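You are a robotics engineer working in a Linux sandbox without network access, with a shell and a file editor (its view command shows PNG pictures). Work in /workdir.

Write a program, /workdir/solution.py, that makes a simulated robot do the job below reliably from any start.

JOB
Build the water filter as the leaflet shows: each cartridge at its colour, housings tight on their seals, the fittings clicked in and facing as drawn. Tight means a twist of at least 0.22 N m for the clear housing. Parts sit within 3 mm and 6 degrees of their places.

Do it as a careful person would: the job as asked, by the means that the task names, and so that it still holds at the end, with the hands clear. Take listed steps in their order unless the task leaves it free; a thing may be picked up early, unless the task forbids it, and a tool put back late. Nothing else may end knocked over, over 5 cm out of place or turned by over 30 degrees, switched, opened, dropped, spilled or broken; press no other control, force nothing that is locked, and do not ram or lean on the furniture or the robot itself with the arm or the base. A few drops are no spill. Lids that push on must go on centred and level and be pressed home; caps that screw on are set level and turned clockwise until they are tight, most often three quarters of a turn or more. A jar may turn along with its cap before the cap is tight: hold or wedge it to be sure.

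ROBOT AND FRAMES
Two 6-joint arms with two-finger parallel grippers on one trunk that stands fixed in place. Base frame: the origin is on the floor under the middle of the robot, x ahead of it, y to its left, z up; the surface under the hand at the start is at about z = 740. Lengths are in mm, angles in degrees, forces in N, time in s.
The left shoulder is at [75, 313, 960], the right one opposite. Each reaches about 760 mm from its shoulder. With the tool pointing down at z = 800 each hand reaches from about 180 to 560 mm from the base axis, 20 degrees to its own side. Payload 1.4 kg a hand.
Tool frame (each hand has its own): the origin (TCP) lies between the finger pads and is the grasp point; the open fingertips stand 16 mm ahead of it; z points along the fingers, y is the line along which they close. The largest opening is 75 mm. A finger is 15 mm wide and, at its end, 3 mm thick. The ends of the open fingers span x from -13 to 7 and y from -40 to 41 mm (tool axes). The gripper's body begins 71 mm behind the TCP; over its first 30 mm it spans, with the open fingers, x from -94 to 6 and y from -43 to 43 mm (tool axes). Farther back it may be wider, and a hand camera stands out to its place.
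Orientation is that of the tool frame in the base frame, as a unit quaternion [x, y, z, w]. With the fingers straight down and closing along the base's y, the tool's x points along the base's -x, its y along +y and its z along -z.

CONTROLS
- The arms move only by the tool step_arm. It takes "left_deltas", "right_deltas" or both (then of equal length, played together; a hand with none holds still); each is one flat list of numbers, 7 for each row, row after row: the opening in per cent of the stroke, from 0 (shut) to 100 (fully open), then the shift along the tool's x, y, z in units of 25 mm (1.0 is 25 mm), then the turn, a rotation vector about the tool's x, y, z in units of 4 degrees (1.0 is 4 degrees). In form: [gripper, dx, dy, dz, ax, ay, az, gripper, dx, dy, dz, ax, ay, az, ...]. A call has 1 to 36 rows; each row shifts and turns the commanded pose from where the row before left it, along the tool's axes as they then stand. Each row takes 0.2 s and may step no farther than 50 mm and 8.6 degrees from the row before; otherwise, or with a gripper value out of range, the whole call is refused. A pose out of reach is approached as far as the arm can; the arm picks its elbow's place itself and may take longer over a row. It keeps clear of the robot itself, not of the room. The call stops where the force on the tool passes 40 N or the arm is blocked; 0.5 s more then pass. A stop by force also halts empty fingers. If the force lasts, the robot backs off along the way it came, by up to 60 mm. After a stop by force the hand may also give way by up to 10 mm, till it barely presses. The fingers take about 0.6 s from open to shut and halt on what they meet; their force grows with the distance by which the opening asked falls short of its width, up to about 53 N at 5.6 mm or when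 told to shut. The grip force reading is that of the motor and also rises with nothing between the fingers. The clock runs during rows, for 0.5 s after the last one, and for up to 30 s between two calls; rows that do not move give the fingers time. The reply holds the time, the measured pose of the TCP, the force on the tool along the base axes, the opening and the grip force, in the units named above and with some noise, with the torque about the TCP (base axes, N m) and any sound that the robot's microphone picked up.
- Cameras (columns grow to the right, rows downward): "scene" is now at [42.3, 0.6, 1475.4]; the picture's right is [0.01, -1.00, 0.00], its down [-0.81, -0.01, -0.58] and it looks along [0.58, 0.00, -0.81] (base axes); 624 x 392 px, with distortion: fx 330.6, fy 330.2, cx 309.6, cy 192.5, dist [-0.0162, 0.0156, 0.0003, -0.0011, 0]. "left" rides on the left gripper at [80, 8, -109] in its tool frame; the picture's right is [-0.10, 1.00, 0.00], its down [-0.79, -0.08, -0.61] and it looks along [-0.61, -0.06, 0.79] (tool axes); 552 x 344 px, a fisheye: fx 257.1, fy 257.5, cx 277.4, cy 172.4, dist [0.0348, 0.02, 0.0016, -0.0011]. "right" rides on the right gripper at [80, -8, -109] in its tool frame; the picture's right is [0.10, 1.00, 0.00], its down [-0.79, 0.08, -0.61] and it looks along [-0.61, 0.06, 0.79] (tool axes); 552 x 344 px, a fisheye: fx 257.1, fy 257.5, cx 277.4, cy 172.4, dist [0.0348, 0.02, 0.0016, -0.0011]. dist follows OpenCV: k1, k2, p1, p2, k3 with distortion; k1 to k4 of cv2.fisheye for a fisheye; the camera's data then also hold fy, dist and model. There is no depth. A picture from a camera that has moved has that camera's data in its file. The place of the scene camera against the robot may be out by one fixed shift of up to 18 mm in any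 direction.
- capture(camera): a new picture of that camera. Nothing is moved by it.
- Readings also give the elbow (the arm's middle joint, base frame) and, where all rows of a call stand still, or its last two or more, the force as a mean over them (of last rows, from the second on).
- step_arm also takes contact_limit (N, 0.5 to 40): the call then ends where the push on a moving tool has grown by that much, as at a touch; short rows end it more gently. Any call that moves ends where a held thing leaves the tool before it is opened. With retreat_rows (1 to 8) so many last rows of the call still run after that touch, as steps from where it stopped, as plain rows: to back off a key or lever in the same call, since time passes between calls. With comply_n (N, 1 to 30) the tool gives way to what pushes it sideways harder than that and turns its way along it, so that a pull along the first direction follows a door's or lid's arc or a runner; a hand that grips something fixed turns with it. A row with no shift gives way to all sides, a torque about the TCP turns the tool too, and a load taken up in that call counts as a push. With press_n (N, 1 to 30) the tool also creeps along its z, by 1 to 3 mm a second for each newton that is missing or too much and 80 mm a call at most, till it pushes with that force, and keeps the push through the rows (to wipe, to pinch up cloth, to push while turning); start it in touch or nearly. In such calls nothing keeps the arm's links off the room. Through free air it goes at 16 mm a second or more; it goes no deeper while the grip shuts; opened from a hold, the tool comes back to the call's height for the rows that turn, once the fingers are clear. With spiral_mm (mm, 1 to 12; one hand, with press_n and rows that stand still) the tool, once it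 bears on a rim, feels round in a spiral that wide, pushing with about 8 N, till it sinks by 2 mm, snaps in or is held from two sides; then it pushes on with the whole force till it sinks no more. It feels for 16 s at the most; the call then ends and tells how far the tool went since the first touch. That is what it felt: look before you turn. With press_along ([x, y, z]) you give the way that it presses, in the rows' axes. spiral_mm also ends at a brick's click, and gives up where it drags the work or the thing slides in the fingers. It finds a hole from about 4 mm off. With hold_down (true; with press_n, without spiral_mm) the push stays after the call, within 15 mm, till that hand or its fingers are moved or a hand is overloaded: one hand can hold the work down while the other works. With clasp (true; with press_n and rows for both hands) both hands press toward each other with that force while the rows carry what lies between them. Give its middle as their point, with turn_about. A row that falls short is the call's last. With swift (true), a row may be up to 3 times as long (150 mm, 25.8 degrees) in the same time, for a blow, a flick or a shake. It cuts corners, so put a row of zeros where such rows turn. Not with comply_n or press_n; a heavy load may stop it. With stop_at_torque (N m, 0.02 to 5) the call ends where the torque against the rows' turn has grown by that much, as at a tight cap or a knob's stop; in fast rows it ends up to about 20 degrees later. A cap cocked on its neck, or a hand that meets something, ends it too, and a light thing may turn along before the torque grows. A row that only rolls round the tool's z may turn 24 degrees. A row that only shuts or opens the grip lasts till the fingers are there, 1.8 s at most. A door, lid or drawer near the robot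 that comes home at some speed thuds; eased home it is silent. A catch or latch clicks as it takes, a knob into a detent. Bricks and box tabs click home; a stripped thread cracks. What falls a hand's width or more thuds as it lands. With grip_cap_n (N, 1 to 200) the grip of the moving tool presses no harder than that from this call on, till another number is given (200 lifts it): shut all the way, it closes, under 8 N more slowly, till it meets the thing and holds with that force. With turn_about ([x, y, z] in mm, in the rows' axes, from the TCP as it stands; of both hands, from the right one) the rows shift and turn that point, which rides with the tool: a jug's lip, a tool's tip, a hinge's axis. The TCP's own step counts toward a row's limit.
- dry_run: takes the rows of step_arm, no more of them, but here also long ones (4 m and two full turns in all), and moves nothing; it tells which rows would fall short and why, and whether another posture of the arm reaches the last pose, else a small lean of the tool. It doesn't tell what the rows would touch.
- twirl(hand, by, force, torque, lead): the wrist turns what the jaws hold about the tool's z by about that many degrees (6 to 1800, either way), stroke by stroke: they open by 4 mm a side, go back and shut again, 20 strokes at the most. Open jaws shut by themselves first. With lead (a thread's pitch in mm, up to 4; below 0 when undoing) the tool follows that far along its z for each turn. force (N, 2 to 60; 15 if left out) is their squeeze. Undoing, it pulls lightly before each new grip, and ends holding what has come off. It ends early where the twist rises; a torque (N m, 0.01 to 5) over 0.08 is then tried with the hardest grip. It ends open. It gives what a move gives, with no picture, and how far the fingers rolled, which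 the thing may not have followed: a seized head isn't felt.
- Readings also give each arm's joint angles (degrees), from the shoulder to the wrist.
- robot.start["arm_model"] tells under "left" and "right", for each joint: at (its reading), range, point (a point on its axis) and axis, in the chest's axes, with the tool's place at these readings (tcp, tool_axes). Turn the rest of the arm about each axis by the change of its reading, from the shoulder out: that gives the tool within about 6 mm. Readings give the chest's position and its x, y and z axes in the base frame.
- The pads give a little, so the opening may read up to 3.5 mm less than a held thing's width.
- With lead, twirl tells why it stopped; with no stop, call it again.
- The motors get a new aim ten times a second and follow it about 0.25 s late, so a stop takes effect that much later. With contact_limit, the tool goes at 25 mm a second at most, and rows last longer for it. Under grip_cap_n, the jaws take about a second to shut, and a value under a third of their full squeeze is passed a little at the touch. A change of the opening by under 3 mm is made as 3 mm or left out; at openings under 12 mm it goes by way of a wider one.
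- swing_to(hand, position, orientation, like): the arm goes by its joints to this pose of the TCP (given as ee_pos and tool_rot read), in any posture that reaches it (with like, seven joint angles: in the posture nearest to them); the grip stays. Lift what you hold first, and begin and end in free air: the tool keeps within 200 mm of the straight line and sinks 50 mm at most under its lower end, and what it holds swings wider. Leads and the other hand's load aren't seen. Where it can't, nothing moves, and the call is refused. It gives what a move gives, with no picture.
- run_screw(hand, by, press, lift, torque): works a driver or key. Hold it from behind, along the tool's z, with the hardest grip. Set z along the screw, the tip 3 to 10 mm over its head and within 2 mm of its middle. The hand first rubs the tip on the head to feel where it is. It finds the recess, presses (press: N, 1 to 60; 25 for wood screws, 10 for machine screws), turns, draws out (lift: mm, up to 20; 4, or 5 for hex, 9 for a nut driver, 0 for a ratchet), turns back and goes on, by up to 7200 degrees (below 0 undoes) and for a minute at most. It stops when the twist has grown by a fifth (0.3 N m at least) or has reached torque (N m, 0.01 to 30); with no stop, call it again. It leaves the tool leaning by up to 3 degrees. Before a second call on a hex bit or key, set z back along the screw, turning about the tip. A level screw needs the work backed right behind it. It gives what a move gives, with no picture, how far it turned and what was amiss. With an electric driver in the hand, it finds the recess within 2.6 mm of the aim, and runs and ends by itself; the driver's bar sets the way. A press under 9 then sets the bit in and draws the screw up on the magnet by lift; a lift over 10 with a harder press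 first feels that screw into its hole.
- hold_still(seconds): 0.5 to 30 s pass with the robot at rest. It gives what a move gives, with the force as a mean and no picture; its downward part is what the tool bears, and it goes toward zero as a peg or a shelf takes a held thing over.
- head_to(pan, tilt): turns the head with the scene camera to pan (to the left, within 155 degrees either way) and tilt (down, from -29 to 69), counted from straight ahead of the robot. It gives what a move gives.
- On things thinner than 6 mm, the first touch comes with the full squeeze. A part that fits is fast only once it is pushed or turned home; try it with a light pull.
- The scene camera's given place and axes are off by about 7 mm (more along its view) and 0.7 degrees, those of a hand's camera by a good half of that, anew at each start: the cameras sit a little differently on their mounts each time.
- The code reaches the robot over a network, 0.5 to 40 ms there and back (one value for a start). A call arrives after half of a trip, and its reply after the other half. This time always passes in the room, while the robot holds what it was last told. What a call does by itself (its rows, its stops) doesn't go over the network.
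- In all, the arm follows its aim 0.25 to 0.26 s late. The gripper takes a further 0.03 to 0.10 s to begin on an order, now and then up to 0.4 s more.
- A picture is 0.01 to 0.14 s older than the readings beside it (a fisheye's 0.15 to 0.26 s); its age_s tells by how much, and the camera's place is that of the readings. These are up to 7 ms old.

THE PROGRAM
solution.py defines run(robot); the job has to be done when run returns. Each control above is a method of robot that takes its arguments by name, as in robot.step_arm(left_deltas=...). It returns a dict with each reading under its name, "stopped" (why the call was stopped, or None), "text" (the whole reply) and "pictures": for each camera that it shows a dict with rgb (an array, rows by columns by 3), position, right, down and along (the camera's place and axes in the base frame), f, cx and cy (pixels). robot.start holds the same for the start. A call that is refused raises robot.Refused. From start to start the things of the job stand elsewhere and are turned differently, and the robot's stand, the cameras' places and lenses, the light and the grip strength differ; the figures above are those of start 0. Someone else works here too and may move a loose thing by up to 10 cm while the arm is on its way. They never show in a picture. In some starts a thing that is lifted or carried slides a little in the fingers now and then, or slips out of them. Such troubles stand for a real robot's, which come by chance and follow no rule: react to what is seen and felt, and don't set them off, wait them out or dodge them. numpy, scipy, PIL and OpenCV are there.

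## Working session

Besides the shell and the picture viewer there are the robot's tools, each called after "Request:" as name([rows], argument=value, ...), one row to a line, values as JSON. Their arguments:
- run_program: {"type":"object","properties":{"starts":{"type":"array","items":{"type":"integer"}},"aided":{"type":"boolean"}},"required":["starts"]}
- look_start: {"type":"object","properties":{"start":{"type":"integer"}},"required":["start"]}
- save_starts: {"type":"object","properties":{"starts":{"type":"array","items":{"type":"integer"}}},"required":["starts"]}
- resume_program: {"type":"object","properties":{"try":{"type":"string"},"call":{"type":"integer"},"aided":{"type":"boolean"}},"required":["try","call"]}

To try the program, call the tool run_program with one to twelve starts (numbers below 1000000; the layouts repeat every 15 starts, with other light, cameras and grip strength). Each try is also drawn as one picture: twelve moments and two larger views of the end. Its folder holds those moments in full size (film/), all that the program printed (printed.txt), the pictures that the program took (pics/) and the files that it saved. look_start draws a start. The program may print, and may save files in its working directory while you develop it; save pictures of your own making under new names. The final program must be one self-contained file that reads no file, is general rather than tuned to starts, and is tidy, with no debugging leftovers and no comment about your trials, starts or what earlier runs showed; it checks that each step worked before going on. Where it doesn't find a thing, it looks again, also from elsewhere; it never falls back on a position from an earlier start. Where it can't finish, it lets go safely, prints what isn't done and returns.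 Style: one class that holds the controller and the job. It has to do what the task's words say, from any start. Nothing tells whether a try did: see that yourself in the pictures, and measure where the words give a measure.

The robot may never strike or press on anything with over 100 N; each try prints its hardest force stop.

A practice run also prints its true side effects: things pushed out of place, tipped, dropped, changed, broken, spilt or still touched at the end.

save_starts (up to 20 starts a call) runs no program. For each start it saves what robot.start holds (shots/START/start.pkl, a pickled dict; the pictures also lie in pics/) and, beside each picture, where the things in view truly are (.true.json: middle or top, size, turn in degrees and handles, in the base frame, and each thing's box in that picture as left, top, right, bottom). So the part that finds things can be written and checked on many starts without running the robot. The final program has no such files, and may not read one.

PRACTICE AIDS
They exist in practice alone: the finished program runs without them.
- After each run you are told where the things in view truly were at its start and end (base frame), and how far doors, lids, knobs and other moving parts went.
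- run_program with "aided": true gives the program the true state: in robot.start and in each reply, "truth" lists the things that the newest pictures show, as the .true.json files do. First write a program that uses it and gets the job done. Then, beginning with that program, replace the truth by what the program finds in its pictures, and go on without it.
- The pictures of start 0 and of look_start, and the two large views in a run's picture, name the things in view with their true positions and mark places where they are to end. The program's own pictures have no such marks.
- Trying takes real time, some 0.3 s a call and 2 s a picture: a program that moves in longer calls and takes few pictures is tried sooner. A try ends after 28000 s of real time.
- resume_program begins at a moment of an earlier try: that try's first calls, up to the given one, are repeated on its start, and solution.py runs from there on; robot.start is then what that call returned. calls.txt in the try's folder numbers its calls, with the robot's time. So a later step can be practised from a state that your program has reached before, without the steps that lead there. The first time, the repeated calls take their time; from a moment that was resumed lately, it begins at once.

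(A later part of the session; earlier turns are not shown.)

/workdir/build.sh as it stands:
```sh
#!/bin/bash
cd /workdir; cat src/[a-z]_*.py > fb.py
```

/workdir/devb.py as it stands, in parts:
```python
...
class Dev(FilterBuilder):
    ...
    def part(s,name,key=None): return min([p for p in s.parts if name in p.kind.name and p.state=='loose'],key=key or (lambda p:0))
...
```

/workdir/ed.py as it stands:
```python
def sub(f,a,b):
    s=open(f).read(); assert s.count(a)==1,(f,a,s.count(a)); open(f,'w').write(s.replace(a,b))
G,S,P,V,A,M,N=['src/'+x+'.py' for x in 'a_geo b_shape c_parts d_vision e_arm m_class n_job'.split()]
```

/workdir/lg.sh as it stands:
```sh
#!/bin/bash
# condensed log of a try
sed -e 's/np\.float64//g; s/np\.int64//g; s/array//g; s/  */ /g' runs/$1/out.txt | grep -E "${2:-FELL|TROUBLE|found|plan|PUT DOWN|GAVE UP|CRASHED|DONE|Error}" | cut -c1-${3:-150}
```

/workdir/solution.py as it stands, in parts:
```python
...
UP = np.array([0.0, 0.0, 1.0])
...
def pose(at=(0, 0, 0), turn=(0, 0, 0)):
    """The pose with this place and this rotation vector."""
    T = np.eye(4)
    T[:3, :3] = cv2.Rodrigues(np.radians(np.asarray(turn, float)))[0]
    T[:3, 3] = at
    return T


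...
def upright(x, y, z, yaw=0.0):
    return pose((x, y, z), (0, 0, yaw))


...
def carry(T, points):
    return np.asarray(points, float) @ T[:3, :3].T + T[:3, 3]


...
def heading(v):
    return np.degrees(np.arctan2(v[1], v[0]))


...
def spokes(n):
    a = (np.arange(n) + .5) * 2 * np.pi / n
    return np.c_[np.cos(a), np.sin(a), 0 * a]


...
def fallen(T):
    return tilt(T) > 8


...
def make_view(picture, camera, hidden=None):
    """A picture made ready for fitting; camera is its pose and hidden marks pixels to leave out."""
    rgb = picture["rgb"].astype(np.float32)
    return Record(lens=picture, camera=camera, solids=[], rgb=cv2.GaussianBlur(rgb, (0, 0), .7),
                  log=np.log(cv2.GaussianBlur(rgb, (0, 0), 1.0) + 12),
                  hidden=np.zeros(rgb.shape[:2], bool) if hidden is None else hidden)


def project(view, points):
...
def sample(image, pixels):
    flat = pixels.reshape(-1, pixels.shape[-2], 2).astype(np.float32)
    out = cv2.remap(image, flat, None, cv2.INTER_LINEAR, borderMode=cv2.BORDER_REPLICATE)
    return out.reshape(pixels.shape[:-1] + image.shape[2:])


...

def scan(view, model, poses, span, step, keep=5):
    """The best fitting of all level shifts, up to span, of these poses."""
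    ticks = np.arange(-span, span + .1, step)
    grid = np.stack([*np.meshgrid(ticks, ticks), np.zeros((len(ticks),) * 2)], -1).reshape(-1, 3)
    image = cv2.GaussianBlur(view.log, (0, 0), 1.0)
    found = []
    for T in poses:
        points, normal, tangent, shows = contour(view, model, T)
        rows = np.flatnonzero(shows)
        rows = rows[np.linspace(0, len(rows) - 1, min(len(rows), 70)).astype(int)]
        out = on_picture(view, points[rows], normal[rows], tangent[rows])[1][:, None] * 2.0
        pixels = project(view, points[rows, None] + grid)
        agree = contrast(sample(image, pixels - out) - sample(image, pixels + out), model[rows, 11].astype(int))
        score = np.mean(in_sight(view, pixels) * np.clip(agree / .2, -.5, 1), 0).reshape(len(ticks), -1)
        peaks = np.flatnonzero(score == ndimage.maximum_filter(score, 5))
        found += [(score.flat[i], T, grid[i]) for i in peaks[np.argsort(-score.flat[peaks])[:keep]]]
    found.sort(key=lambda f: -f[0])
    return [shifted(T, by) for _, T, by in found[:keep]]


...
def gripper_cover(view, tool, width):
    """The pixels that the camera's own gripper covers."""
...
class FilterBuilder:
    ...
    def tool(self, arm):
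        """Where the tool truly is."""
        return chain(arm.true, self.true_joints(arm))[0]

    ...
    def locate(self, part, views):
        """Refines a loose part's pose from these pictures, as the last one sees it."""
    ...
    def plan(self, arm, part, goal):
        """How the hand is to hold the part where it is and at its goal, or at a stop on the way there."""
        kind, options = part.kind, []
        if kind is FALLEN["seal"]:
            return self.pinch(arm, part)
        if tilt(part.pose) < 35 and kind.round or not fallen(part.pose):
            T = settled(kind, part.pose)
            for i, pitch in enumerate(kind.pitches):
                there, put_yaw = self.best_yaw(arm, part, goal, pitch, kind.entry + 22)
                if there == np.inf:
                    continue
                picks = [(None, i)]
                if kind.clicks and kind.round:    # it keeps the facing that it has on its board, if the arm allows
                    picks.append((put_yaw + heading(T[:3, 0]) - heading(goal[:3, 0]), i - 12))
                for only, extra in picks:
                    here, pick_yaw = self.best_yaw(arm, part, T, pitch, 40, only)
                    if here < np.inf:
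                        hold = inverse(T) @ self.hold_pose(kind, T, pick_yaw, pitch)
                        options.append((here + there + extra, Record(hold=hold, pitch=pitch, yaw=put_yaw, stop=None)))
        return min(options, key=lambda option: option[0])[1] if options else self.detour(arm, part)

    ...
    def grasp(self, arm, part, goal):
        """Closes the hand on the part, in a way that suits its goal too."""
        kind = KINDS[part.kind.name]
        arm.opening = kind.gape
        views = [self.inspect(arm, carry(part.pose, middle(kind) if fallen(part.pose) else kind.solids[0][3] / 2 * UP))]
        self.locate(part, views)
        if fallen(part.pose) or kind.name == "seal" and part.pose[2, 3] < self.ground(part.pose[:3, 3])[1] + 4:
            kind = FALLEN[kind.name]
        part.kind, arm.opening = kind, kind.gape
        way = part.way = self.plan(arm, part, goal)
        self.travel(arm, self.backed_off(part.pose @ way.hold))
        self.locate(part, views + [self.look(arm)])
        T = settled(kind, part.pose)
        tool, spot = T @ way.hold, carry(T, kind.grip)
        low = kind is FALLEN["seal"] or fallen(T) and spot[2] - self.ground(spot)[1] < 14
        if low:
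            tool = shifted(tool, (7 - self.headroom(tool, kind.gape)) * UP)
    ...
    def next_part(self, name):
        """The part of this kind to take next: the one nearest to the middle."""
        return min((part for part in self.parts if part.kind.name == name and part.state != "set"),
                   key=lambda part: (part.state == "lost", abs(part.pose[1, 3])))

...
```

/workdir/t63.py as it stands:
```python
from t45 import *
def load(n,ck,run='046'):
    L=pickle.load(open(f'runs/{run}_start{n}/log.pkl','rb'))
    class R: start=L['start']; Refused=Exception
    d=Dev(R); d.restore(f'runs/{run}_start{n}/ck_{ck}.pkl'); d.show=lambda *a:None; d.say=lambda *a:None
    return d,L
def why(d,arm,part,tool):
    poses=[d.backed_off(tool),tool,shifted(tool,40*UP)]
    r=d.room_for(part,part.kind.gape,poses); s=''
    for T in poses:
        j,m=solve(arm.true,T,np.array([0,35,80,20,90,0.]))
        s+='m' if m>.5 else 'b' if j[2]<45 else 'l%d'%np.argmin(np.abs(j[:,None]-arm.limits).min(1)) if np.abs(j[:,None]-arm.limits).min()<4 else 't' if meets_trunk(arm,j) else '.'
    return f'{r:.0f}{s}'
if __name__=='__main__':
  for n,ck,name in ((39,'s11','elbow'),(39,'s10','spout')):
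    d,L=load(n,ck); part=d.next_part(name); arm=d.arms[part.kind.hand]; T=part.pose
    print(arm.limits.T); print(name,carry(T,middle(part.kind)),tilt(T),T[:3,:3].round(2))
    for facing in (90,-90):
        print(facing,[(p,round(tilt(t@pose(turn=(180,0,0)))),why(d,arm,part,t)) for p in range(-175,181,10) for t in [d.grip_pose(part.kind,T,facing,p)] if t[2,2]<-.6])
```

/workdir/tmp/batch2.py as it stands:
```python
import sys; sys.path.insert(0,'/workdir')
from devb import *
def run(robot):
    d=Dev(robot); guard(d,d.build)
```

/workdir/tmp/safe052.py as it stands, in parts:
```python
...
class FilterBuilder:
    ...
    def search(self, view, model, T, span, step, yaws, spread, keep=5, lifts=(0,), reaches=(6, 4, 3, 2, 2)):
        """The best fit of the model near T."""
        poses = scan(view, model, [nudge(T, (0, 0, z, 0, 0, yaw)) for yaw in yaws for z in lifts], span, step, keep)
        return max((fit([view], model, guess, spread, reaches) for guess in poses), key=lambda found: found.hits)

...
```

View /workdir/tmp/a.png

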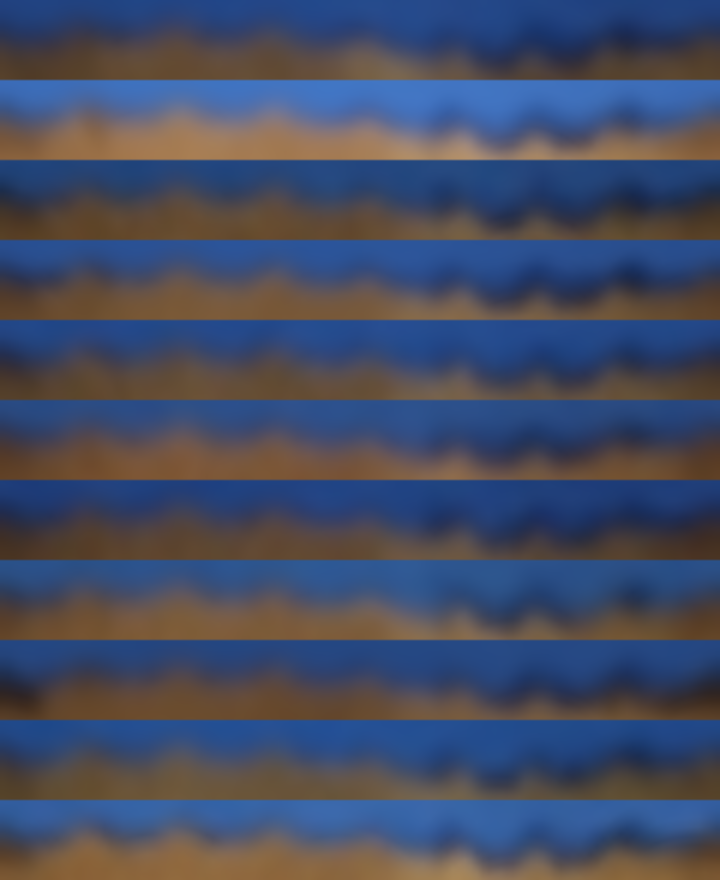

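```bash
cd /workdir && python - <<'E'
from ed import *
sub(V,'''def scan(view, model''','''def by_notches(view, T):
    """The pose T of the wheel, turned to where the picture shows its eight notches."""
    d = spokes(120)
    rgb = sample(view.rgb, project(view, carry(T, d[:, None] * np.arange(14, 19.6, .5)[:, None] + 25 * UP)))
    blue = np.mean(rgb[..., 2] / (rgb.sum(-1) + 10), 1)
    return T @ upright(0, 0, 0, np.angle(-blue @ (d @ (1, 1j, 0)) ** 8, deg=True) / 8)


def scan(view, model''')
sub(N,'''        self.locate(part, views)
        if fallen(part.pose) or kind''','''        self.locate(part, views)
        if kind.name == "wheel" and not fallen(part.pose):
            part.pose = by_notches(views[0], upright(*part.pose[:3, 3], heading(goal[:3, 0])))
        if fallen(part.pose) or kind''')
sub(N,'''                if kind.clicks and kind.round:    # it keeps the facing that it has on its board, if the arm allows
''','''                if kind.name == "wheel":    # round as it is, it goes on as drawn if the arm allows
''')
E
./build.sh; cat > t72.py <<'E'
from t63 import *
import os
for n in range(51,63):
    if not os.path.exists(f'runs/048_start{n}/ck_s11.pkl'): continue
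    d,L=load(n,'s11','048'); arm=d.arms['right']; part=d.next_part('wheel')
    l=[l for l in L['log'] if l['tag']=='step11'][0]; a=l['arms']['right']
    arm.joints,arm.way,arm.width=a['joints'],a['way'],a['width']; tool=d.tool(arm)
    view=make_view(l['pic'],tool@arm.seat); view.hidden=gripper_cover(view,tool,arm.width)
    d.locate(part,[view]); T=by_notches(view,upright(*part.pose[:3,3],heading(d.things['base'][:3,0])))
    print(n,round(heading(T[:3,0])-heading(d.things['right'][:3,0]),1),end='; ')
E
python t72.py; python mock.py 13 | tail -3; mkdir -p tmp/src_053; cp src/* tmp/src_053; cp tmp/batch2.py solution.py
```

```text
51 -2.4; 52 -0.4; 53 -0.2; 54 0.1; 55 0.1; 56 0.4; 57 0.0; 59 -0.2; 60 -0.4; 61 -0.2; 62 -0.4; DONE wheel [] snap
DONE gauge [] snap
clock 884.8000000000011 710
```

Request:
run_program(starts=[117,113,77,78,79,80,81,82,83,84,85,86], aided=true)

```text
start 117: the program ran to its end; ended at 1243 s after 899 calls; force stops 0; side effects: none; picture: runs/053_start117/film.png
truly, at the start (base frame, mm): filter base middle [502.0, 4.0, 770.0], turned -87.0 degrees; red seal middle [368.0, 432.0, 762.0], turned -89.0 degrees; sediment cartridge middle [554.0, 351.0, 802.0], turned -89.0 degrees; red seal middle [370.0, 348.0, 762.0], turned -89.0 degrees; carbon cartridge middle [555.0, 267.0, 802.0], turned -89.0 degrees; red seal middle [371.0, 264.0, 762.0], turned -89.0 degrees; mineral cartridge middle [552.0, 435.0, 802.0], turned -89.0 degrees; clear housing middle [515.0, -263.0, 819.0], turned -91.0 degrees; clear housing middle [514.0, -347.0, 819.0], turned -91.0 degrees; clear housing middle [513.0, -431.0, 819.0], turned -91.0 degrees; inlet elbow middle [461.0, 408.0, 776.0], turned -89.0 degrees; pressure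 gauge middle [462.0, 300.0, 787.0], turned -89.0 degrees; swan-neck spout middle [394.0, -314.0, 827.0], turned -91.0 degrees; tap wheel middle [393.0, -415.0, 764.0], turned -91.0 degrees; housing board middle [454.0, -346.0, 754.0], turned -91.0 degrees; cartridge board middle [462.0, 350.0, 754.0], turned -89.0 degrees
truly, at the end (base frame, mm): filter base middle [502.0, 4.0, 770.0], turned -87.0 degrees; red seal middle [497.0, 89.0, 774.0], turned -140.0 degrees; sediment cartridge middle [497.0, 89.0, 836.0], turned -121.0 degrees; red seal middle [502.0, 4.0, 774.0], turned -134.0 degrees; carbon cartridge middle [502.0, 4.0, 836.0], turned -119.0 degrees; red seal middle [506.0, -80.0, 774.0], turned -119.0 degrees; mineral cartridge middle [507.0, -80.0, 836.0], turned -148.0 degrees; clear housing middle [497.0, 89.0, 843.0], turned -30.0 degrees; clear housing middle [502.0, 4.0, 843.0], turned -36.0 degrees; clear housing middle [507.0, -80.0, 843.0], turned -57.0 degrees; inlet elbow middle [522.0, 174.0, 796.0], turned -88.0 degrees; pressure gauge middle [465.0, 163.0, 807.0], turned -87.0 degrees; swan-neck spout middle [543.0, -180.0, 848.0], turned -86.0 degrees; tap wheel middle [483.0, -157.0, 799.0], turned -86.0 degrees; cartridge board middle [461.0, 350.0, 754.0], turned -89.0 degrees; housing board middle [454.0, -346.0, 754.0], turned -91.0 degrees

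start 113: the program ran to its end; ended at 1246 s after 912 calls; force stops 0; side effects: none; picture: runs/053_start113/film.png
truly, at the start (base frame, mm): filter base middle [477.0, 24.0, 770.0], turned -94.0 degrees; red seal middle [373.0, 439.0, 762.0], turned -90.0 degrees; sediment cartridge middle [557.0, 355.0, 802.0], turned -90.0 degrees; red seal middle [373.0, 355.0, 762.0], turned -90.0 degrees; carbon cartridge middle [557.0, 271.0, 802.0], turned -90.0 degrees; red seal middle [373.0, 271.0, 762.0], turned -90.0 degrees; mineral cartridge middle [557.0, 439.0, 802.0], turned -90.0 degrees; clear housing middle [507.0, -241.0, 819.0], turned -94.0 degrees; clear housing middle [502.0, -325.0, 819.0], turned -94.0 degrees; clear housing middle [496.0, -409.0, 819.0], turned -94.0 degrees; inlet elbow middle [465.0, 413.0, 776.0], turned -90.0 degrees; pressure gauge middle [465.0, 305.0, 787.0], turned -90.0 degrees; swan-neck spout middle [384.0, -286.0, 827.0], turned -94.0 degrees; tap wheel middle [377.0, -387.0, 764.0], turned -94.0 degrees; housing board middle [442.0, -321.0, 754.0], turned -94.0 degrees; cartridge board middle [465.0, 355.0, 754.0], turned -90.0 degrees
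truly, at the end (base frame, mm): filter base middle [477.0, 24.0, 770.0], turned -94.0 degrees; red seal middle [482.0, 109.0, 774.0], turned -138.0 degrees; sediment cartridge middle [483.0, 108.0, 836.0], turned -121.0 degrees; red seal middle [477.0, 24.0, 774.0], turned -134.0 degrees; carbon cartridge middle [478.0, 24.0, 836.0], turned -119.0 degrees; red seal middle [472.0, -61.0, 774.0], turned -125.0 degrees; mineral cartridge middle [472.0, -61.0, 836.0], turned -148.0 degrees; clear housing middle [483.0, 109.0, 843.0], turned -24.0 degrees; clear housing middle [477.0, 24.0, 843.0], turned -4.0 degrees; clear housing middle [472.0, -61.0, 843.0], turned -56.0 degrees; inlet elbow middle [518.0, 190.0, 796.0], turned -95.0 degrees; pressure gauge middle [460.0, 186.0, 807.0], turned -93.0 degrees; swan-neck spout middle [495.0, -164.0, 848.0], turned -93.0 degrees; tap wheel middle [439.0, -134.0, 799.0], turned -94.0 degrees; housing board middle [442.0, -321.0, 754.0], turned -94.0 degrees; cartridge board middle [465.0, 355.0, 754.0], turned -90.0 degrees

start 77: the program ran to its end; ended at 1468 s after 1055 calls; force stops 0; side effects: none; picture: runs/053_start77/film.png
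truly, at the start (base frame, mm): filter base middle [511.0, 18.0, 770.0], turned -106.0 degrees; red seal middle [373.0, 439.0, 762.0], turned -90.0 degrees; sediment cartridge middle [557.0, 355.0, 802.0], turned -90.0 degrees; red seal middle [373.0, 355.0, 762.0], turned -90.0 degrees; carbon cartridge middle [557.0, 271.0, 802.0], turned -90.0 degrees; red seal middle [373.0, 271.0, 762.0], turned -90.0 degrees; mineral cartridge middle [557.0, 439.0, 802.0], turned -90.0 degrees; clear housing middle [510.0, -244.0, 819.0], turned -90.0 degrees; clear housing middle [510.0, -328.0, 819.0], turned -90.0 degrees; clear housing middle [511.0, -412.0, 819.0], turned -90.0 degrees; inlet elbow middle [465.0, 413.0, 776.0], turned -90.0 degrees; pressure gauge middle [465.0, 305.0, 787.0], turned -90.0 degrees; swan-neck spout middle [390.0, -298.0, 827.0], turned -90.0 degrees; tap wheel middle [391.0, -399.0, 764.0], turned -90.0 degrees; housing board middle [450.0, -329.0, 754.0], turned -90.0 degrees; cartridge board middle [465.0, 355.0, 754.0], turned -90.0 degrees
truly, at the end (base frame, mm): filter base middle [511.0, 18.0, 770.0], turned -105.0 degrees; red seal middle [533.0, 100.0, 774.0], turned -140.0 degrees; sediment cartridge middle [533.0, 100.0, 836.0], turned -120.0 degrees; red seal middle [511.0, 18.0, 774.0], turned -133.0 degrees; carbon cartridge middle [511.0, 18.0, 836.0], turned -119.0 degrees; red seal middle [488.0, -64.0, 774.0], turned -124.0 degrees; mineral cartridge middle [487.0, -63.0, 836.0], turned -148.0 degrees; clear housing middle [533.0, 100.0, 843.0], turned -23.0 degrees; clear housing middle [511.0, 18.0, 843.0], turned -23.0 degrees; clear housing middle [488.0, -64.0, 843.0], turned -56.0 degrees; inlet elbow middle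 [585.0, 173.0, 796.0], turned -107.0 degrees; pressure gauge middle [526.0, 180.0, 807.0], turned -106.0 degrees; swan-neck spout middle [490.0, -169.0, 848.0], turned -105.0 degrees; tap wheel middle [441.0, -129.0, 799.0], turned -105.0 degrees; cartridge board middle [465.0, 355.0, 754.0], turned -90.0 degrees; housing board middle [450.0, -329.0, 754.0], turned -90.0 degrees
Setback at 134 s: stopped in row 2 (left hand): the held thing left the tool; the commanded pose is now the measured one.
Setback at 914 s: stopped in row 6 (right hand): the held thing left the tool; the commanded pose is now the measured one.

start 78: the program ran to its end; ended at 1317 s after 957 calls; force stops 0; side effects: none; picture: runs/053_start78/film.png
truly, at the start (base frame, mm): filter base middle [476.0, 0.0, 770.0], turned -95.0 degrees; red seal middle [352.0, 439.0, 762.0], turned -93.0 degrees; sediment cartridge middle [532.0, 346.0, 802.0], turned -93.0 degrees; red seal middle [348.0, 355.0, 762.0], turned -93.0 degrees; carbon cartridge middle [528.0, 262.0, 802.0], turned -93.0 degrees; red seal middle [344.0, 271.0, 762.0], turned -93.0 degrees; mineral cartridge middle [536.0, 430.0, 802.0], turned -93.0 degrees; clear housing middle [514.0, -261.0, 819.0], turned -94.0 degrees; clear housing middle [509.0, -344.0, 819.0], turned -94.0 degrees; clear housing middle [504.0, -428.0, 819.0], turned -94.0 degrees; inlet elbow middle [443.0, 409.0, 776.0], turned -93.0 degrees; pressure gauge middle [438.0, 300.0, 787.0], turned -93.0 degrees; swan-neck spout middle [391.0, -306.0, 827.0], turned -94.0 degrees; tap wheel middle [385.0, -407.0, 764.0], turned -94.0 degrees; housing board middle [449.0, -341.0, 754.0], turned -94.0 degrees; cartridge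 board middle [440.0, 350.0, 754.0], turned -93.0 degrees
truly, at the end (base frame, mm): filter base middle [476.0, 0.0, 770.0], turned -95.0 degrees; red seal middle [483.0, 85.0, 774.0], turned -146.0 degrees; sediment cartridge middle [483.0, 85.0, 836.0], turned -126.0 degrees; red seal middle [476.0, 0.0, 774.0], turned -147.0 degrees; carbon cartridge middle [476.0, 0.0, 836.0], turned -124.0 degrees; red seal middle [469.0, -85.0, 774.0], turned -114.0 degrees; mineral cartridge middle [468.0, -85.0, 836.0], turned -151.0 degrees; clear housing middle [483.0, 85.0, 843.0], turned -32.0 degrees; clear housing middle [476.0, 0.0, 843.0], turned -13.0 degrees; clear housing middle [468.0, -84.0, 843.0], turned -58.0 degrees; inlet elbow middle [521.0, 165.0, 796.0], turned -97.0 degrees; pressure gauge middle [462.0, 162.0, 807.0], turned -95.0 degrees; swan-neck spout middle [489.0, -188.0, 848.0], turned -95.0 degrees; tap wheel middle [434.0, -157.0, 799.0], turned -95.0 degrees; cartridge board middle [440.0, 350.0, 754.0], turned -93.0 degrees; housing board middle [449.0, -341.0, 754.0], turned -94.0 degrees

start 79: the program ran to its end; ended at 1256 s after 882 calls; force stops 0; side effects: none; picture: runs/053_start79/film.png
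truly, at the start (base frame, mm): filter base middle [534.0, 9.0, 770.0], turned -96.0 degrees; red seal middle [377.0, 437.0, 762.0], turned -94.0 degrees; sediment cartridge middle [555.0, 342.0, 802.0], turned -94.0 degrees; red seal middle [371.0, 354.0, 762.0], turned -94.0 degrees; carbon cartridge middle [549.0, 258.0, 802.0], turned -94.0 degrees; red seal middle [366.0, 270.0, 762.0], turned -94.0 degrees; mineral cartridge middle [560.0, 425.0, 802.0], turned -94.0 degrees; clear housing middle [529.0, -271.0, 819.0], turned -88.0 degrees; clear housing middle [532.0, -355.0, 819.0], turned -88.0 degrees; clear housing middle [535.0, -439.0, 819.0], turned -88.0 degrees; inlet elbow middle [467.0, 406.0, 776.0], turned -94.0 degrees; pressure gauge middle [460.0, 298.0, 787.0], turned -94.0 degrees; swan-neck spout middle [411.0, -328.0, 827.0], turned -88.0 degrees; tap wheel middle [415.0, -429.0, 764.0], turned -88.0 degrees; cartridge board middle [463.0, 348.0, 754.0], turned -94.0 degrees; housing board middle [472.0, -357.0, 754.0], turned -88.0 degrees
truly, at the end (base frame, mm): filter base middle [533.0, 9.0, 770.0], turned -96.0 degrees; red seal middle [542.0, 93.0, 774.0], turned -143.0 degrees; sediment cartridge middle [542.0, 94.0, 836.0], turned -123.0 degrees; red seal middle [534.0, 9.0, 774.0], turned -135.0 degrees; carbon cartridge middle [533.0, 9.0, 836.0], turned -121.0 degrees; red seal middle [525.0, -76.0, 774.0], turned -111.0 degrees; mineral cartridge middle [525.0, -75.0, 836.0], turned -148.0 degrees; clear housing middle [542.0, 94.0, 843.0], turned -20.0 degrees; clear housing middle [533.0, 9.0, 843.0], turned 2.0 degrees; clear housing middle [525.0, -76.0, 843.0], turned -54.0 degrees; inlet elbow middle [580.0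, 174.0, 796.0], turned -96.0 degrees; pressure gauge middle [521.0, 171.0, 807.0], turned -96.0 degrees; swan-neck spout middle [545.0, -179.0, 848.0], turned -95.0 degrees; tap wheel middle [490.0, -147.0, 799.0], turned -95.0 degrees; cartridge board middle [463.0, 348.0, 754.0], turned -94.0 degrees; housing board middle [472.0, -357.0, 754.0], turned -88.0 degrees

start 80: the program ran to its end; ended at 1268 s after 920 calls; force stops 0; side effects: none; picture: runs/053_start80/film.png
truly, at the start (base frame, mm): filter base middle [526.0, 1.0, 770.0], turned -88.0 degrees; red seal middle [364.0, 425.0, 762.0], turned -93.0 degrees; sediment cartridge middle [544.0, 332.0, 802.0], turned -93.0 degrees; red seal middle [361.0, 341.0, 762.0], turned -93.0 degrees; carbon cartridge middle [540.0, 249.0, 802.0], turned -93.0 degrees; red seal middle [357.0, 257.0, 762.0], turned -93.0 degrees; mineral cartridge middle [548.0, 416.0, 802.0], turned -93.0 degrees; clear housing middle [530.0, -250.0, 819.0], turned -92.0 degrees; clear housing middle [527.0, -333.0, 819.0], turned -92.0 degrees; clear housing middle [524.0, -417.0, 819.0], turned -92.0 degrees; inlet elbow middle [455.0, 395.0, 776.0], turned -93.0 degrees; pressure gauge middle [450.0, 287.0, 787.0], turned -93.0 degrees; swan-neck spout middle [408.0, -298.0, 827.0], turned -92.0 degrees; tap wheel middle [405.0, -399.0, 764.0], turned -92.0 degrees; housing board middle [467.0, -331.0, 754.0], turned -92.0 degrees; cartridge board middle [452.0, 337.0, 754.0], turned -93.0 degrees
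truly, at the end (base frame, mm): filter base middle [527.0, 1.0, 770.0], turned -88.0 degrees; red seal middle [524.0, 86.0, 774.0], turned -146.0 degrees; sediment cartridge middle [523.0, 85.0, 836.0], turned -124.0 degrees; red seal middle [527.0, 0.0, 774.0], turned -135.0 degrees; carbon cartridge middle [527.0, 1.0, 836.0], turned -119.0 degrees; red seal middle [529.0, -84.0, 774.0], turned -98.0 degrees; mineral cartridge middle [530.0, -84.0, 836.0], turned -146.0 degrees; clear housing middle [524.0, 86.0, 843.0], turned -57.0 degrees; clear housing middle [527.0, 1.0, 843.0], turned -37.0 degrees; clear housing middle [530.0, -84.0, 843.0], turned -62.0 degrees; inlet elbow middle [551.0, 170.0, 796.0], turned -89.0 degrees; pressure gauge middle [493.0, 160.0, 807.0], turned -89.0 degrees; swan-neck spout middle [563.0, -184.0, 848.0], turned -88.0 degrees; tap wheel middle [504.0, -160.0, 799.0], turned -86.0 degrees; cartridge board middle [453.0, 337.0, 754.0], turned -93.0 degrees; housing board middle [467.0, -331.0, 754.0], turned -92.0 degrees

start 81: the program ran to its end; ended at 1246 s after 886 calls; force stops 0; side effects: none; picture: runs/053_start81/film.png
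truly, at the start (base frame, mm): filter base middle [513.0, 3.0, 770.0], turned -88.0 degrees; red seal middle [336.0, 416.0, 762.0], turned -89.0 degrees; sediment cartridge middle [521.0, 334.0, 802.0], turned -89.0 degrees; red seal middle [337.0, 332.0, 762.0], turned -89.0 degrees; carbon cartridge middle [521.0, 250.0, 802.0], turned -89.0 degrees; red seal middle [337.0, 248.0, 762.0], turned -89.0 degrees; mineral cartridge middle [520.0, 418.0, 802.0], turned -89.0 degrees; clear housing middle [518.0, -253.0, 819.0], turned -92.0 degrees; clear housing middle [515.0, -337.0, 819.0], turned -92.0 degrees; clear housing middle [512.0, -421.0, 819.0], turned -92.0 degrees; inlet elbow middle [428.0, 391.0, 776.0], turned -89.0 degrees; pressure gauge middle [429.0, 283.0, 787.0], turned -89.0 degrees; swan-neck spout middle [396.0, -301.0, 827.0], turned -92.0 degrees; tap wheel middle [393.0, -402.0, 764.0], turned -92.0 degrees; cartridge board middle [429.0, 333.0, 754.0], turned -89.0 degrees; housing board middle [455.0, -335.0, 754.0], turned -92.0 degrees
truly, at the end (base frame, mm): filter base middle [512.0, 3.0, 770.0], turned -87.0 degrees; red seal middle [508.0, 88.0, 774.0], turned -145.0 degrees; sediment cartridge middle [508.0, 88.0, 836.0], turned -118.0 degrees; red seal middle [512.0, 3.0, 774.0], turned -154.0 degrees; carbon cartridge middle [512.0, 3.0, 836.0], turned -115.0 degrees; red seal middle [516.0, -82.0, 774.0], turned -86.0 degrees; mineral cartridge middle [516.0, -82.0, 836.0], turned -147.0 degrees; clear housing middle [508.0, 88.0, 843.0], turned -55.0 degrees; clear housing middle [512.0, 3.0, 843.0], turned -38.0 degrees; clear housing middle [516.0, -81.0, 843.0], turned -63.0 degrees; inlet elbow middle [535.0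, 173.0, 796.0], turned -88.0 degrees; pressure gauge middle [477.0, 162.0, 807.0], turned -87.0 degrees; swan-neck spout middle [551.0, -181.0, 848.0], turned -87.0 degrees; tap wheel middle [492.0, -158.0, 799.0], turned -89.0 degrees; cartridge board middle [428.0, 333.0, 754.0], turned -89.0 degrees; housing board middle [455.0, -335.0, 754.0], turned -92.0 degrees

start 82: the program ran to its end; ended at 1235 s after 906 calls; force stops 0; side effects: none; picture: runs/053_start82/film.png
truly, at the start (base frame, mm): filter base middle [513.0, 5.0, 770.0], turned -84.0 degrees; red seal middle [355.0, 423.0, 762.0], turned -87.0 degrees; sediment cartridge middle [543.0, 349.0, 802.0], turned -87.0 degrees; red seal middle [360.0, 339.0, 762.0], turned -87.0 degrees; carbon cartridge middle [548.0, 265.0, 802.0], turned -87.0 degrees; red seal middle [364.0, 256.0, 762.0], turned -87.0 degrees; mineral cartridge middle [539.0, 433.0, 802.0], turned -87.0 degrees; clear housing middle [535.0, -257.0, 819.0], turned -92.0 degrees; clear housing middle [532.0, -341.0, 819.0], turned -92.0 degrees; clear housing middle [529.0, -425.0, 819.0], turned -92.0 degrees; inlet elbow middle [448.0, 403.0, 776.0], turned -87.0 degrees; pressure gauge middle [454.0, 294.0, 787.0], turned -87.0 degrees; swan-neck spout middle [413.0, -306.0, 827.0], turned -92.0 degrees; tap wheel middle [409.0, -407.0, 764.0], turned -92.0 degrees; cartridge board middle [451.0, 344.0, 754.0], turned -87.0 degrees; housing board middle [472.0, -339.0, 754.0], turned -92.0 degrees
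truly, at the end (base frame, mm): filter base middle [513.0, 5.0, 770.0], turned -84.0 degrees; red seal middle [505.0, 89.0, 774.0], turned -135.0 degrees; sediment cartridge middle [505.0, 89.0, 836.0], turned -118.0 degrees; red seal middle [513.0, 4.0, 774.0], turned -129.0 degrees; carbon cartridge middle [513.0, 5.0, 836.0], turned -113.0 degrees; red seal middle [521.0, -80.0, 774.0], turned -111.0 degrees; mineral cartridge middle [522.0, -80.0, 836.0], turned -142.0 degrees; clear housing middle [505.0, 89.0, 843.0], turned -70.0 degrees; clear housing middle [513.0, 5.0, 843.0], turned -35.0 degrees; clear housing middle [521.0, -80.0, 843.0], turned -59.0 degrees; inlet elbow middle [527.0, 175.0, 796.0], turned -85.0 degrees; pressure gauge middle [470.0, 161.0, 807.0], turned -84.0 degrees; swan-neck spout middle [561.0, -177.0, 848.0], turned -84.0 degrees; tap wheel middle [501.0, -157.0, 799.0], turned -84.0 degrees; cartridge board middle [451.0, 344.0, 754.0], turned -87.0 degrees; housing board middle [472.0, -339.0, 754.0], turned -92.0 degrees

start 83: the program ran to its end; ended at 1213 s after 897 calls; force stops 0; side effects: none; picture: runs/053_start83/film.png
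truly, at the start (base frame, mm): filter base middle [477.0, 24.0, 770.0], turned -94.0 degrees; red seal middle [373.0, 439.0, 762.0], turned -90.0 degrees; sediment cartridge middle [557.0, 355.0, 802.0], turned -90.0 degrees; red seal middle [373.0, 355.0, 762.0], turned -90.0 degrees; carbon cartridge middle [557.0, 271.0, 802.0], turned -90.0 degrees; red seal middle [373.0, 271.0, 762.0], turned -90.0 degrees; mineral cartridge middle [557.0, 439.0, 802.0], turned -90.0 degrees; clear housing middle [507.0, -241.0, 819.0], turned -94.0 degrees; clear housing middle [502.0, -325.0, 819.0], turned -94.0 degrees; clear housing middle [496.0, -409.0, 819.0], turned -94.0 degrees; inlet elbow middle [465.0, 413.0, 776.0], turned -90.0 degrees; pressure gauge middle [465.0, 305.0, 787.0], turned -90.0 degrees; swan-neck spout middle [384.0, -286.0, 827.0], turned -94.0 degrees; tap wheel middle [377.0, -387.0, 764.0], turned -94.0 degrees; housing board middle [442.0, -321.0, 754.0], turned -94.0 degrees; cartridge board middle [465.0, 355.0, 754.0], turned -90.0 degrees
truly, at the end (base frame, mm): filter base middle [476.0, 23.0, 770.0], turned -93.0 degrees; red seal middle [482.0, 108.0, 774.0], turned -138.0 degrees; sediment cartridge middle [482.0, 108.0, 836.0], turned -120.0 degrees; red seal middle [476.0, 24.0, 774.0], turned -134.0 degrees; carbon cartridge middle [477.0, 23.0, 836.0], turned -116.0 degrees; red seal middle [471.0, -62.0, 774.0], turned -125.0 degrees; mineral cartridge middle [472.0, -62.0, 836.0], turned -147.0 degrees; clear housing middle [481.0, 108.0, 843.0], turned -24.0 degrees; clear housing middle [476.0, 23.0, 843.0], turned -1.0 degrees; clear housing middle [471.0, -62.0, 843.0], turned -58.0 degrees; inlet elbow middle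 [516.0, 190.0, 796.0], turned -94.0 degrees; pressure gauge middle [458.0, 185.0, 807.0], turned -94.0 degrees; swan-neck spout middle [495.0, -164.0, 848.0], turned -93.0 degrees; tap wheel middle [439.0, -135.0, 799.0], turned -94.0 degrees; housing board middle [442.0, -321.0, 754.0], turned -94.0 degrees; cartridge board middle [465.0, 355.0, 754.0], turned -90.0 degrees

start 84: the program ran to its end; ended at 1257 s after 908 calls; force stops 0; side effects: none; picture: runs/053_start84/film.png
truly, at the start (base frame, mm): filter base middle [491.0, 8.0, 770.0], turned -87.0 degrees; red seal middle [344.0, 433.0, 762.0], turned -90.0 degrees; sediment cartridge middle [527.0, 348.0, 802.0], turned -90.0 degrees; red seal middle [343.0, 349.0, 762.0], turned -90.0 degrees; carbon cartridge middle [527.0, 264.0, 802.0], turned -90.0 degrees; red seal middle [343.0, 265.0, 762.0], turned -90.0 degrees; mineral cartridge middle [528.0, 432.0, 802.0], turned -90.0 degrees; clear housing middle [521.0, -272.0, 819.0], turned -97.0 degrees; clear housing middle [512.0, -356.0, 819.0], turned -97.0 degrees; clear housing middle [502.0, -439.0, 819.0], turned -97.0 degrees; inlet elbow middle [436.0, 407.0, 776.0], turned -90.0 degrees; pressure gauge middle [435.0, 298.0, 787.0], turned -90.0 degrees; swan-neck spout middle [396.0, -311.0, 827.0], turned -97.0 degrees; tap wheel middle [385.0, -411.0, 764.0], turned -97.0 degrees; cartridge board middle [435.0, 348.0, 754.0], turned -90.0 degrees; housing board middle [452.0, -349.0, 754.0], turned -97.0 degrees
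truly, at the end (base frame, mm): filter base middle [491.0, 9.0, 770.0], turned -87.0 degrees; red seal middle [486.0, 93.0, 774.0], turned -143.0 degrees; sediment cartridge middle [486.0, 93.0, 836.0], turned -123.0 degrees; red seal middle [491.0, 8.0, 774.0], turned -136.0 degrees; carbon cartridge middle [491.0, 8.0, 836.0], turned -120.0 degrees; red seal middle [496.0, -77.0, 774.0], turned -99.0 degrees; mineral cartridge middle [496.0, -76.0, 836.0], turned -148.0 degrees; clear housing middle [486.0, 93.0, 843.0], turned -17.0 degrees; clear housing middle [491.0, 9.0, 843.0], turned 1.0 degrees; clear housing middle [496.0, -76.0, 843.0], turned -59.0 degrees; inlet elbow middle [511.0, 178.0, 796.0], turned -87.0 degrees; pressure gauge middle [454.0, 167.0, 807.0], turned -87.0 degrees; swan-neck spout middle [531.0, -175.0, 848.0], turned -87.0 degrees; tap wheel middle [472.0, -153.0, 799.0], turned -85.0 degrees; cartridge board middle [435.0, 348.0, 754.0], turned -90.0 degrees; housing board middle [452.0, -349.0, 754.0], turned -97.0 degrees

start 85: the program ran to its end; ended at 1262 s after 922 calls; force stops 0; side effects: none; picture: runs/053_start85/film.png
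truly, at the start (base frame, mm): filter base middle [486.0, 23.0, 770.0], turned -96.0 degrees; red seal middle [373.0, 439.0, 762.0], turned -90.0 degrees; sediment cartridge middle [557.0, 355.0, 802.0], turned -90.0 degrees; red seal middle [373.0, 355.0, 762.0], turned -90.0 degrees; carbon cartridge middle [557.0, 271.0, 802.0], turned -90.0 degrees; red seal middle [373.0, 271.0, 762.0], turned -90.0 degrees; mineral cartridge middle [557.0, 439.0, 802.0], turned -90.0 degrees; clear housing middle [517.0, -248.0, 819.0], turned -96.0 degrees; clear housing middle [509.0, -331.0, 819.0], turned -96.0 degrees; clear housing middle [500.0, -415.0, 819.0], turned -96.0 degrees; inlet elbow middle [465.0, 413.0, 776.0], turned -90.0 degrees; pressure gauge middle [465.0, 305.0, 787.0], turned -90.0 degrees; swan-neck spout middle [392.0, -289.0, 827.0], turned -96.0 degrees; tap wheel middle [382.0, -389.0, 764.0], turned -96.0 degrees; cartridge board middle [465.0, 355.0, 754.0], turned -90.0 degrees; housing board middle [449.0, -325.0, 754.0], turned -96.0 degrees
truly, at the end (base frame, mm): filter base middle [486.0, 23.0, 770.0], turned -96.0 degrees; red seal middle [496.0, 107.0, 774.0], turned -138.0 degrees; sediment cartridge middle [495.0, 107.0, 836.0], turned -120.0 degrees; red seal middle [486.0, 23.0, 774.0], turned -134.0 degrees; carbon cartridge middle [486.0, 23.0, 836.0], turned -119.0 degrees; red seal middle [477.0, -62.0, 774.0], turned -124.0 degrees; mineral cartridge middle [477.0, -61.0, 836.0], turned -147.0 degrees; clear housing middle [495.0, 107.0, 843.0], turned -33.0 degrees; clear housing middle [486.0, 23.0, 843.0], turned -8.0 degrees; clear housing middle [477.0, -62.0, 843.0], turned -59.0 degrees; inlet elbow middle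 [534.0, 187.0, 796.0], turned -97.0 degrees; pressure gauge middle [475.0, 185.0, 807.0], turned -96.0 degrees; swan-neck spout middle [496.0, -165.0, 848.0], turned -96.0 degrees; tap wheel middle [441.0, -133.0, 799.0], turned -96.0 degrees; cartridge board middle [465.0, 355.0, 754.0], turned -90.0 degrees; housing board middle [449.0, -325.0, 754.0], turned -96.0 degrees

start 86: the program ran to its end; ended at 1309 s after 948 calls; force stops 0; side effects: none; picture: runs/053_start86/film.png
truly, at the start (base frame, mm): filter base middle [506.0, -2.0, 770.0], turned -85.0 degrees; red seal middle [347.0, 444.0, 762.0], turned -95.0 degrees; sediment cartridge middle [523.0, 345.0, 802.0], turned -95.0 degrees; red seal middle [340.0, 360.0, 762.0], turned -95.0 degrees; carbon cartridge middle [516.0, 261.0, 802.0], turned -95.0 degrees; red seal middle [333.0, 277.0, 762.0], turned -95.0 degrees; mineral cartridge middle [530.0, 429.0, 802.0], turned -95.0 degrees; clear housing middle [506.0, -259.0, 819.0], turned -85.0 degrees; clear housing middle [513.0, -342.0, 819.0], turned -85.0 degrees; clear housing middle [520.0, -426.0, 819.0], turned -85.0 degrees; inlet elbow middle [436.0, 411.0, 776.0], turned -95.0 degrees; pressure gauge middle [427.0, 303.0, 787.0], turned -95.0 degrees; swan-neck spout middle [391.0, -321.0, 827.0], turned -85.0 degrees; tap wheel middle [399.0, -422.0, 764.0], turned -85.0 degrees; cartridge board middle [431.0, 353.0, 754.0], turned -95.0 degrees; housing board middle [453.0, -347.0, 754.0], turned -85.0 degrees
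truly, at the end (base frame, mm): filter base middle [506.0, -3.0, 770.0], turned -85.0 degrees; red seal middle [499.0, 82.0, 774.0], turned -150.0 degrees; sediment cartridge middle [499.0, 82.0, 836.0], turned -132.0 degrees; red seal middle [506.0, -3.0, 774.0], turned -143.0 degrees; carbon cartridge middle [506.0, -3.0, 836.0], turned -125.0 degrees; red seal middle [513.0, -87.0, 774.0], turned -92.0 degrees; mineral cartridge middle [513.0, -87.0, 836.0], turned -151.0 degrees; clear housing middle [499.0, 82.0, 843.0], turned -23.0 degrees; clear housing middle [506.0, -3.0, 843.0], turned -42.0 degrees; clear housing middle [513.0, -87.0, 843.0], turned -60.0 degrees; inlet elbow middle [522.0, 168.0, 796.0], turned -86.0 degrees; pressure gauge middle [465.0, 154.0, 807.0], turned -85.0 degrees; swan-neck spout middle [552.0, -186.0, 848.0], turned -84.0 degrees; tap wheel middle [491.0, -164.0, 799.0], turned -85.0 degrees; cartridge board middle [431.0, 353.0, 754.0], turned -95.0 degrees; housing board middle [453.0, -347.0, 754.0], turned -85.0 degrees
```

```bash
cd /workdir; cat > t73.py <<'E'
import re,glob,collections,sys
st=collections.defaultdict(list)
for f in sorted(sum((glob.glob(f'runs/{r}_start*/out.txt') for r in sys.argv[1:]),[])):
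    hops=0;slid=0
    for l in open(f):
        if '] over (' in l: hops+=1
        if '] slid' in l: slid+=1
        m=re.search(r'DONE (\S+)',l)
        if m:
            if m[1]!='seal': st[m[1]].append((hops,slid,f.split('/')[1]))
            hops=slid=0
for k,v in st.items(): print(k,collections.Counter(h for h,_,_ in v).most_common(),[x for x in v if x[0]>2])
E
python t73.py 044 048 053; grep -h "MOVED" runs/053_start*/out.txt | cut -c1-130 | head; grep -h "SLID" runs/053_start*/out.txt | grep -v seal | cut -c1-130 | head -20
```

```text
orange [(1, 34)] []
black [(1, 34)] []
white [(1, 34)] []
housing [(1, 101), (3, 1)] [(3, 0, '053_start82')]
spout [(1, 33), (2, 1)] []
elbow [(1, 29), (2, 3), (3, 1), (8, 1)] [(3, 0, '053_start113'), (8, 0, '053_start78')]
wheel [(1, 34)] []
gauge [(1, 34)] []
[494] MOVED? clear housing [483. 108. 853.] [482. 109. 847.] 0 52.0
[698] MOVED? clear housing [479.  26. 853.] [477.  24. 847.] 0 69.0
[903] MOVED? clear housing [473. -60. 853.] [472. -61. 847.] 0 19.0
[508] MOVED? clear housing [496.  87. 853.] [497.  89. 847.] 0 46.0
[798] MOVED? clear housing [502.   4. 849.] [502.   4. 843.] 0 -35.0
[924] MOVED? clear housing [508. -78. 852.] [507. -80. 846.] 0 -85.0
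[574] MOVED? clear housing [533.  99. 854.] [533. 100. 848.] 0 150.0
[808] MOVED? clear housing [508.  18. 852.] [510.  18. 846.] 0 -39.0
[914] MOVED? clear housing [ 510. -328.  819.] [ 604. -355.  788.] 83 -93.0
[914] MOVED? clear housing [ 604. -355.  788.] [ 605. -354.  772.] 97 -97.0
[1028] SLID spout [-7.4  1.8 -5.1] 0 tool [ 487. -176.  880.] 63.8
[1049] SLID spout [-7.5  2.1 -3.5] 0 tool [ 541. -173.  881.] 63.9
[914] SLID housing [ 47.8 -64.5 212.2] 83 tool [ 507. -281. 1003.] 0.0
[914] SLID housing [ 9.3  0.3 12.8] 97 tool [ 507. -281. 1003.] 0.0
[989] SLID housing [ -54.4   63.6 -247.8] 97 tool [ 627. -342.  775.] 50.7
[1035] SLID housing [-3.7 -2.  16.5] 91 tool [ 280. -151.  769.] 50.7
[1291] SLID spout [-7.   2.7 -3.6] 0 tool [ 485. -161.  882.] 63.9
[1448] SLID gauge [-7.4 -0.1 -3.1] 0 tool [514. 195. 814.] 38.8
[1042] SLID spout [-6.9  2.4 -4.1] 0 tool [ 487. -190.  882.] 63.8
[1121] SLID elbow [-7.1  2.4 -4.7] 0 tool [567. 183. 806.] 33.8
[1056] SLID spout [-7.3  0.5 -3.6] 0 tool [ 553. -184.  882.] 63.9
[1127] SLID elbow [-7.6  0.1 -3. ] 0 tool [540. 174. 808.] 33.8
[1065] SLID spout [-8.2  2.1 -4.6] 0 tool [ 549. -189.  880.] 63.7
[1050] SLID spout [-7.6  3.3 -6.8] 0 tool [ 550. -193.  879.] 64.0
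[1052] SLID spout [ 7.4 -0.2  4.3] 0 tool [ 554. -192.  885.] 64.0
[1023] SLID spout [-6.2  1.8 -4.8] 0 tool [ 488. -177.  882.] 64.0
[1062] SLID spout [-7.6  1.5 -5.5] 1 tool [ 524. -173.  881.] 64.0
[1042] SLID spout [ 1.7 -1.5 11.6] 1 tool [ 393. -288.  895.] 64.0
[1074] SLID spout [-4.7  6.5 -5.3] 0 tool [ 495. -169.  893.] 64.0
[1122] SLID spout [-6.7  2.2 -7.6] 0 tool [ 526. -192.  881.] 64.0
```

```bash
cd /workdir && ./lg.sh 053_start78 . 175 | sed -n '/plan elbow/,/DONE elbow/p' | grep -v "landmark" | head -60
```

```text
[1056] plan elbow lean 30.05 -17.03 False
[1062] locate elbow 0.59 [ 0.3 -0.04 -0.63 -0.01 -0.06 0.65] 0.35
[1069] gripped 0.12 [-0.43 0.31 -0.71 -0.21 0.25 -0. ] 33.8 58.6
[1073] in hand 0.52 65 [ 1.64 -0.42 -1.51 0.07 -0.77 0.15] 33.8
[1080] in hand 0.56 64 [ 0.01 0.09 -0.16 -0.01 0.18 0.09] 33.8
[1082] in hand 0.59 63 [-0.25 0.01 0.09 -0.02 0.25 0.08] 33.8
[1084] over (0, 0) 0.17 2.16 [([-168.1, 28.5, 71.0], 0, -1)]
[1087] sink 0 10.21 [1.22 0.24] [-1.7 0.3 3.8] [([-168.3, 30.4, 67.0], 0, -1)]
[1088] sink 2 10.27 [0.91 0.9 ] [-0.18 0.19 0.31] [([-168.2, 29.5, 67.0], 0, -1)]
[1090] sink 4 8.77 [0.56 1.54] [ 1.41 -0.45 0.77] [([-169.2, 29.4, 65.0], 0, -1)]
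[1092] in hand 0.58 63 [-0.05 0.09 0.01 0.02 0.13 0.14] 33.8
[1096] over (1, 0) 0.06 4.24 [([-168.3, 30.4, 74.0], 0, -1)]
[1099] sink 0 10.06 [-0.55 -0.36] [-0.5 0.4 3.7] [([-168.3, 30.4, 67.0], 0, -1)]
[1100] sink 2 10.71 [-1.45 -1.6 ] [-0.22 -0.19 2.14] [([-169.2, 29.4, 67.0], 0, -1)]
[1101] sink 4 8.84 [-1.98 -1.56] [ 0.98 -0.48 0.87] [([-169.2, 29.4, 65.0], 0, -1)]
[1104] in hand 0.62 64 [-0.11 -0.14 0.06 -0.19 0.05 0.06] 33.8
[1109] over (-1, 0) 0.46 2.07 [([-168.0, 27.5, 72.0], 0, -1)]
[1112] sink 0 11.09 [ 2.38 -0.29] [-1.2 0.8 2.8] [([-167.2, 29.5, 68.0], 1, -1)]
[1114] sink 2 11.51 [2.35 0.67] [0.19 0.65 1.32] [([-168.2, 29.5, 68.0], 1, -1)]
[1115] sink 4 11.63 [1.91 0.42] [0.73 0.28 3.17] [([-168.2, 29.5, 68.0], 1, -1)]
[1118] in hand 0.6 63 [ 0.11 0.07 0.01 -0.02 -0.15 0.08] 33.8
[1128] over (0, 1) 0.37 3.68 [([-174.1, 27.9, 73.0], 1, -1)]
[1130] sink 0 13.12 [1.41 0.1 ] [-0.9 -0.4 2.6] [([-173.4, 31.0, 70.0], 0, -1)]
[1131] sink 2 13.72 [1.27 0.24] [-0.44 -0.3 1.48] [([-173.4, 31.0, 70.0], 0, -1)]
[1132] sink 4 13.94 [ 0.97 -0.03] [ 0.61 -0.21 4.28] [([-173.4, 31.0, 70.0], 0, -1)]
[1135] in hand 0.58 64 [-0.26 -0.24 0.22 -0.31 -0.1 0.02] 33.8
[1137] over (0, -1) 0.22 2.62 [([-165.2, 29.7, 73.0], 0, -1)]
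[1141] sink 0 12.0 [ 2.97 -0.71] [0. 1.3 3.3] [([-164.5, 32.8, 70.0], 1, -1)]
[1142] sink 2 12.79 [ 3.19 -0.02] [-0.17 -0.22 1.89] [([-164.5, 32.8, 70.0], 1, -1)]
[1143] sink 4 12.89 [3.13 0.17] [-1.34 0.52 3.31] [([-164.5, 32.8, 70.0], 1, -1)]
[1146] in hand 0.6 63 [ 0.19 0.21 -0.11 0.2 -0. 0.08] 33.8
[1151] over (2, 0) 0.41 3.16 [([-170.5, 33.3, 72.0], 1, -1)]
[1154] sink 0 12.89 [ 2.92 -1.33] [-1. 0.4 4.2] [([-168.9, 37.4, 70.0], 1, -1)]
[1156] sink 2 13.74 [ 2.92 -1.4 ] [-0.53 -0.09 1.74] [([-168.9, 37.4, 70.0], 1, -1)]
[1157] sink 4 13.87 [ 2.83 -1.43] [-0.88 0.52 3.09] [([-168.9, 37.4, 70.0], 1, -1)]
[1159] in hand 0.59 62 [-0.25 0.01 0.1 0.03 -0.02 0.07] 33.8
[1167] over (-2, 0) 0.47 4.0 [([-166.9, 26.6, 75.0], 1, -1)]
[1170] sink 0 10.92 [ 3.07 -0.95] [0.1 0.5 1.8] [([-167.2, 29.5, 69.0], 1, -1)]
[1172] sink 2 11.71 [ 2.88 -0.79] [-0.38 0.2 0.64] [([-167.2, 29.5, 69.0], 1, -1)]
[1173] sink 4 11.49 [ 2.4 -0.73] [ 1.15 -0.01 1.85] [([-168.2, 29.5, 68.0], 1, -1)]
[1175] in hand 0.62 62 [ 0.25 0.01 -0.08 -0.09 -0.07 0.06] 33.8
[1178] over (1, 1) 0.43 4.77 [([-169.4, 31.4, 74.0], 0, -1)]
[1184] sink 0 0.37 [-0.17 -0.76] [-1.1 0.6 5.7] [([-168.3, 30.4, 57.0], 1, -2)]
[1185] seated 0.37 [ 0.11 -0.22 3.12] [([-168.3, 30.4, 57.0], 1, -2)]
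[1186] push 8 [-0.77 0.23 -1.01 0.06 0.19 0. ] [ 0.95 -0.46 7.04] [([-168.3, 30.4, 57.0], 1, -2)] 
[1187] push 12 [-1.6 0.14 -1.43 0.13 0.35 -0.04] [-0.46 -0.06 9.2 ] [([-169.3, 30.4, 57.0], 1, -2)] 
[1188] push 16 [-2.37 0.98 -2.35 0.2 0.62 0.03] [ 0.1 -0.17 12.99] [([-169.3, 30.4, 57.0], 1, -2)] 
[1190] HEARD snap
[1190] push 20 [-3.83 0.78 -4.33 0.17 0.87 -0.06] [-0.53 0.48 15.63] [([-168.3, 30.4, 56.0], 0, -2)] snap
[1194] stands 0.57 80 [-0.09 0.28 0.39 0.39 -0.14 2.94]
[1194] DONE elbow [([-168.3, 30.4, 56.0], 0, -2)] snap
```

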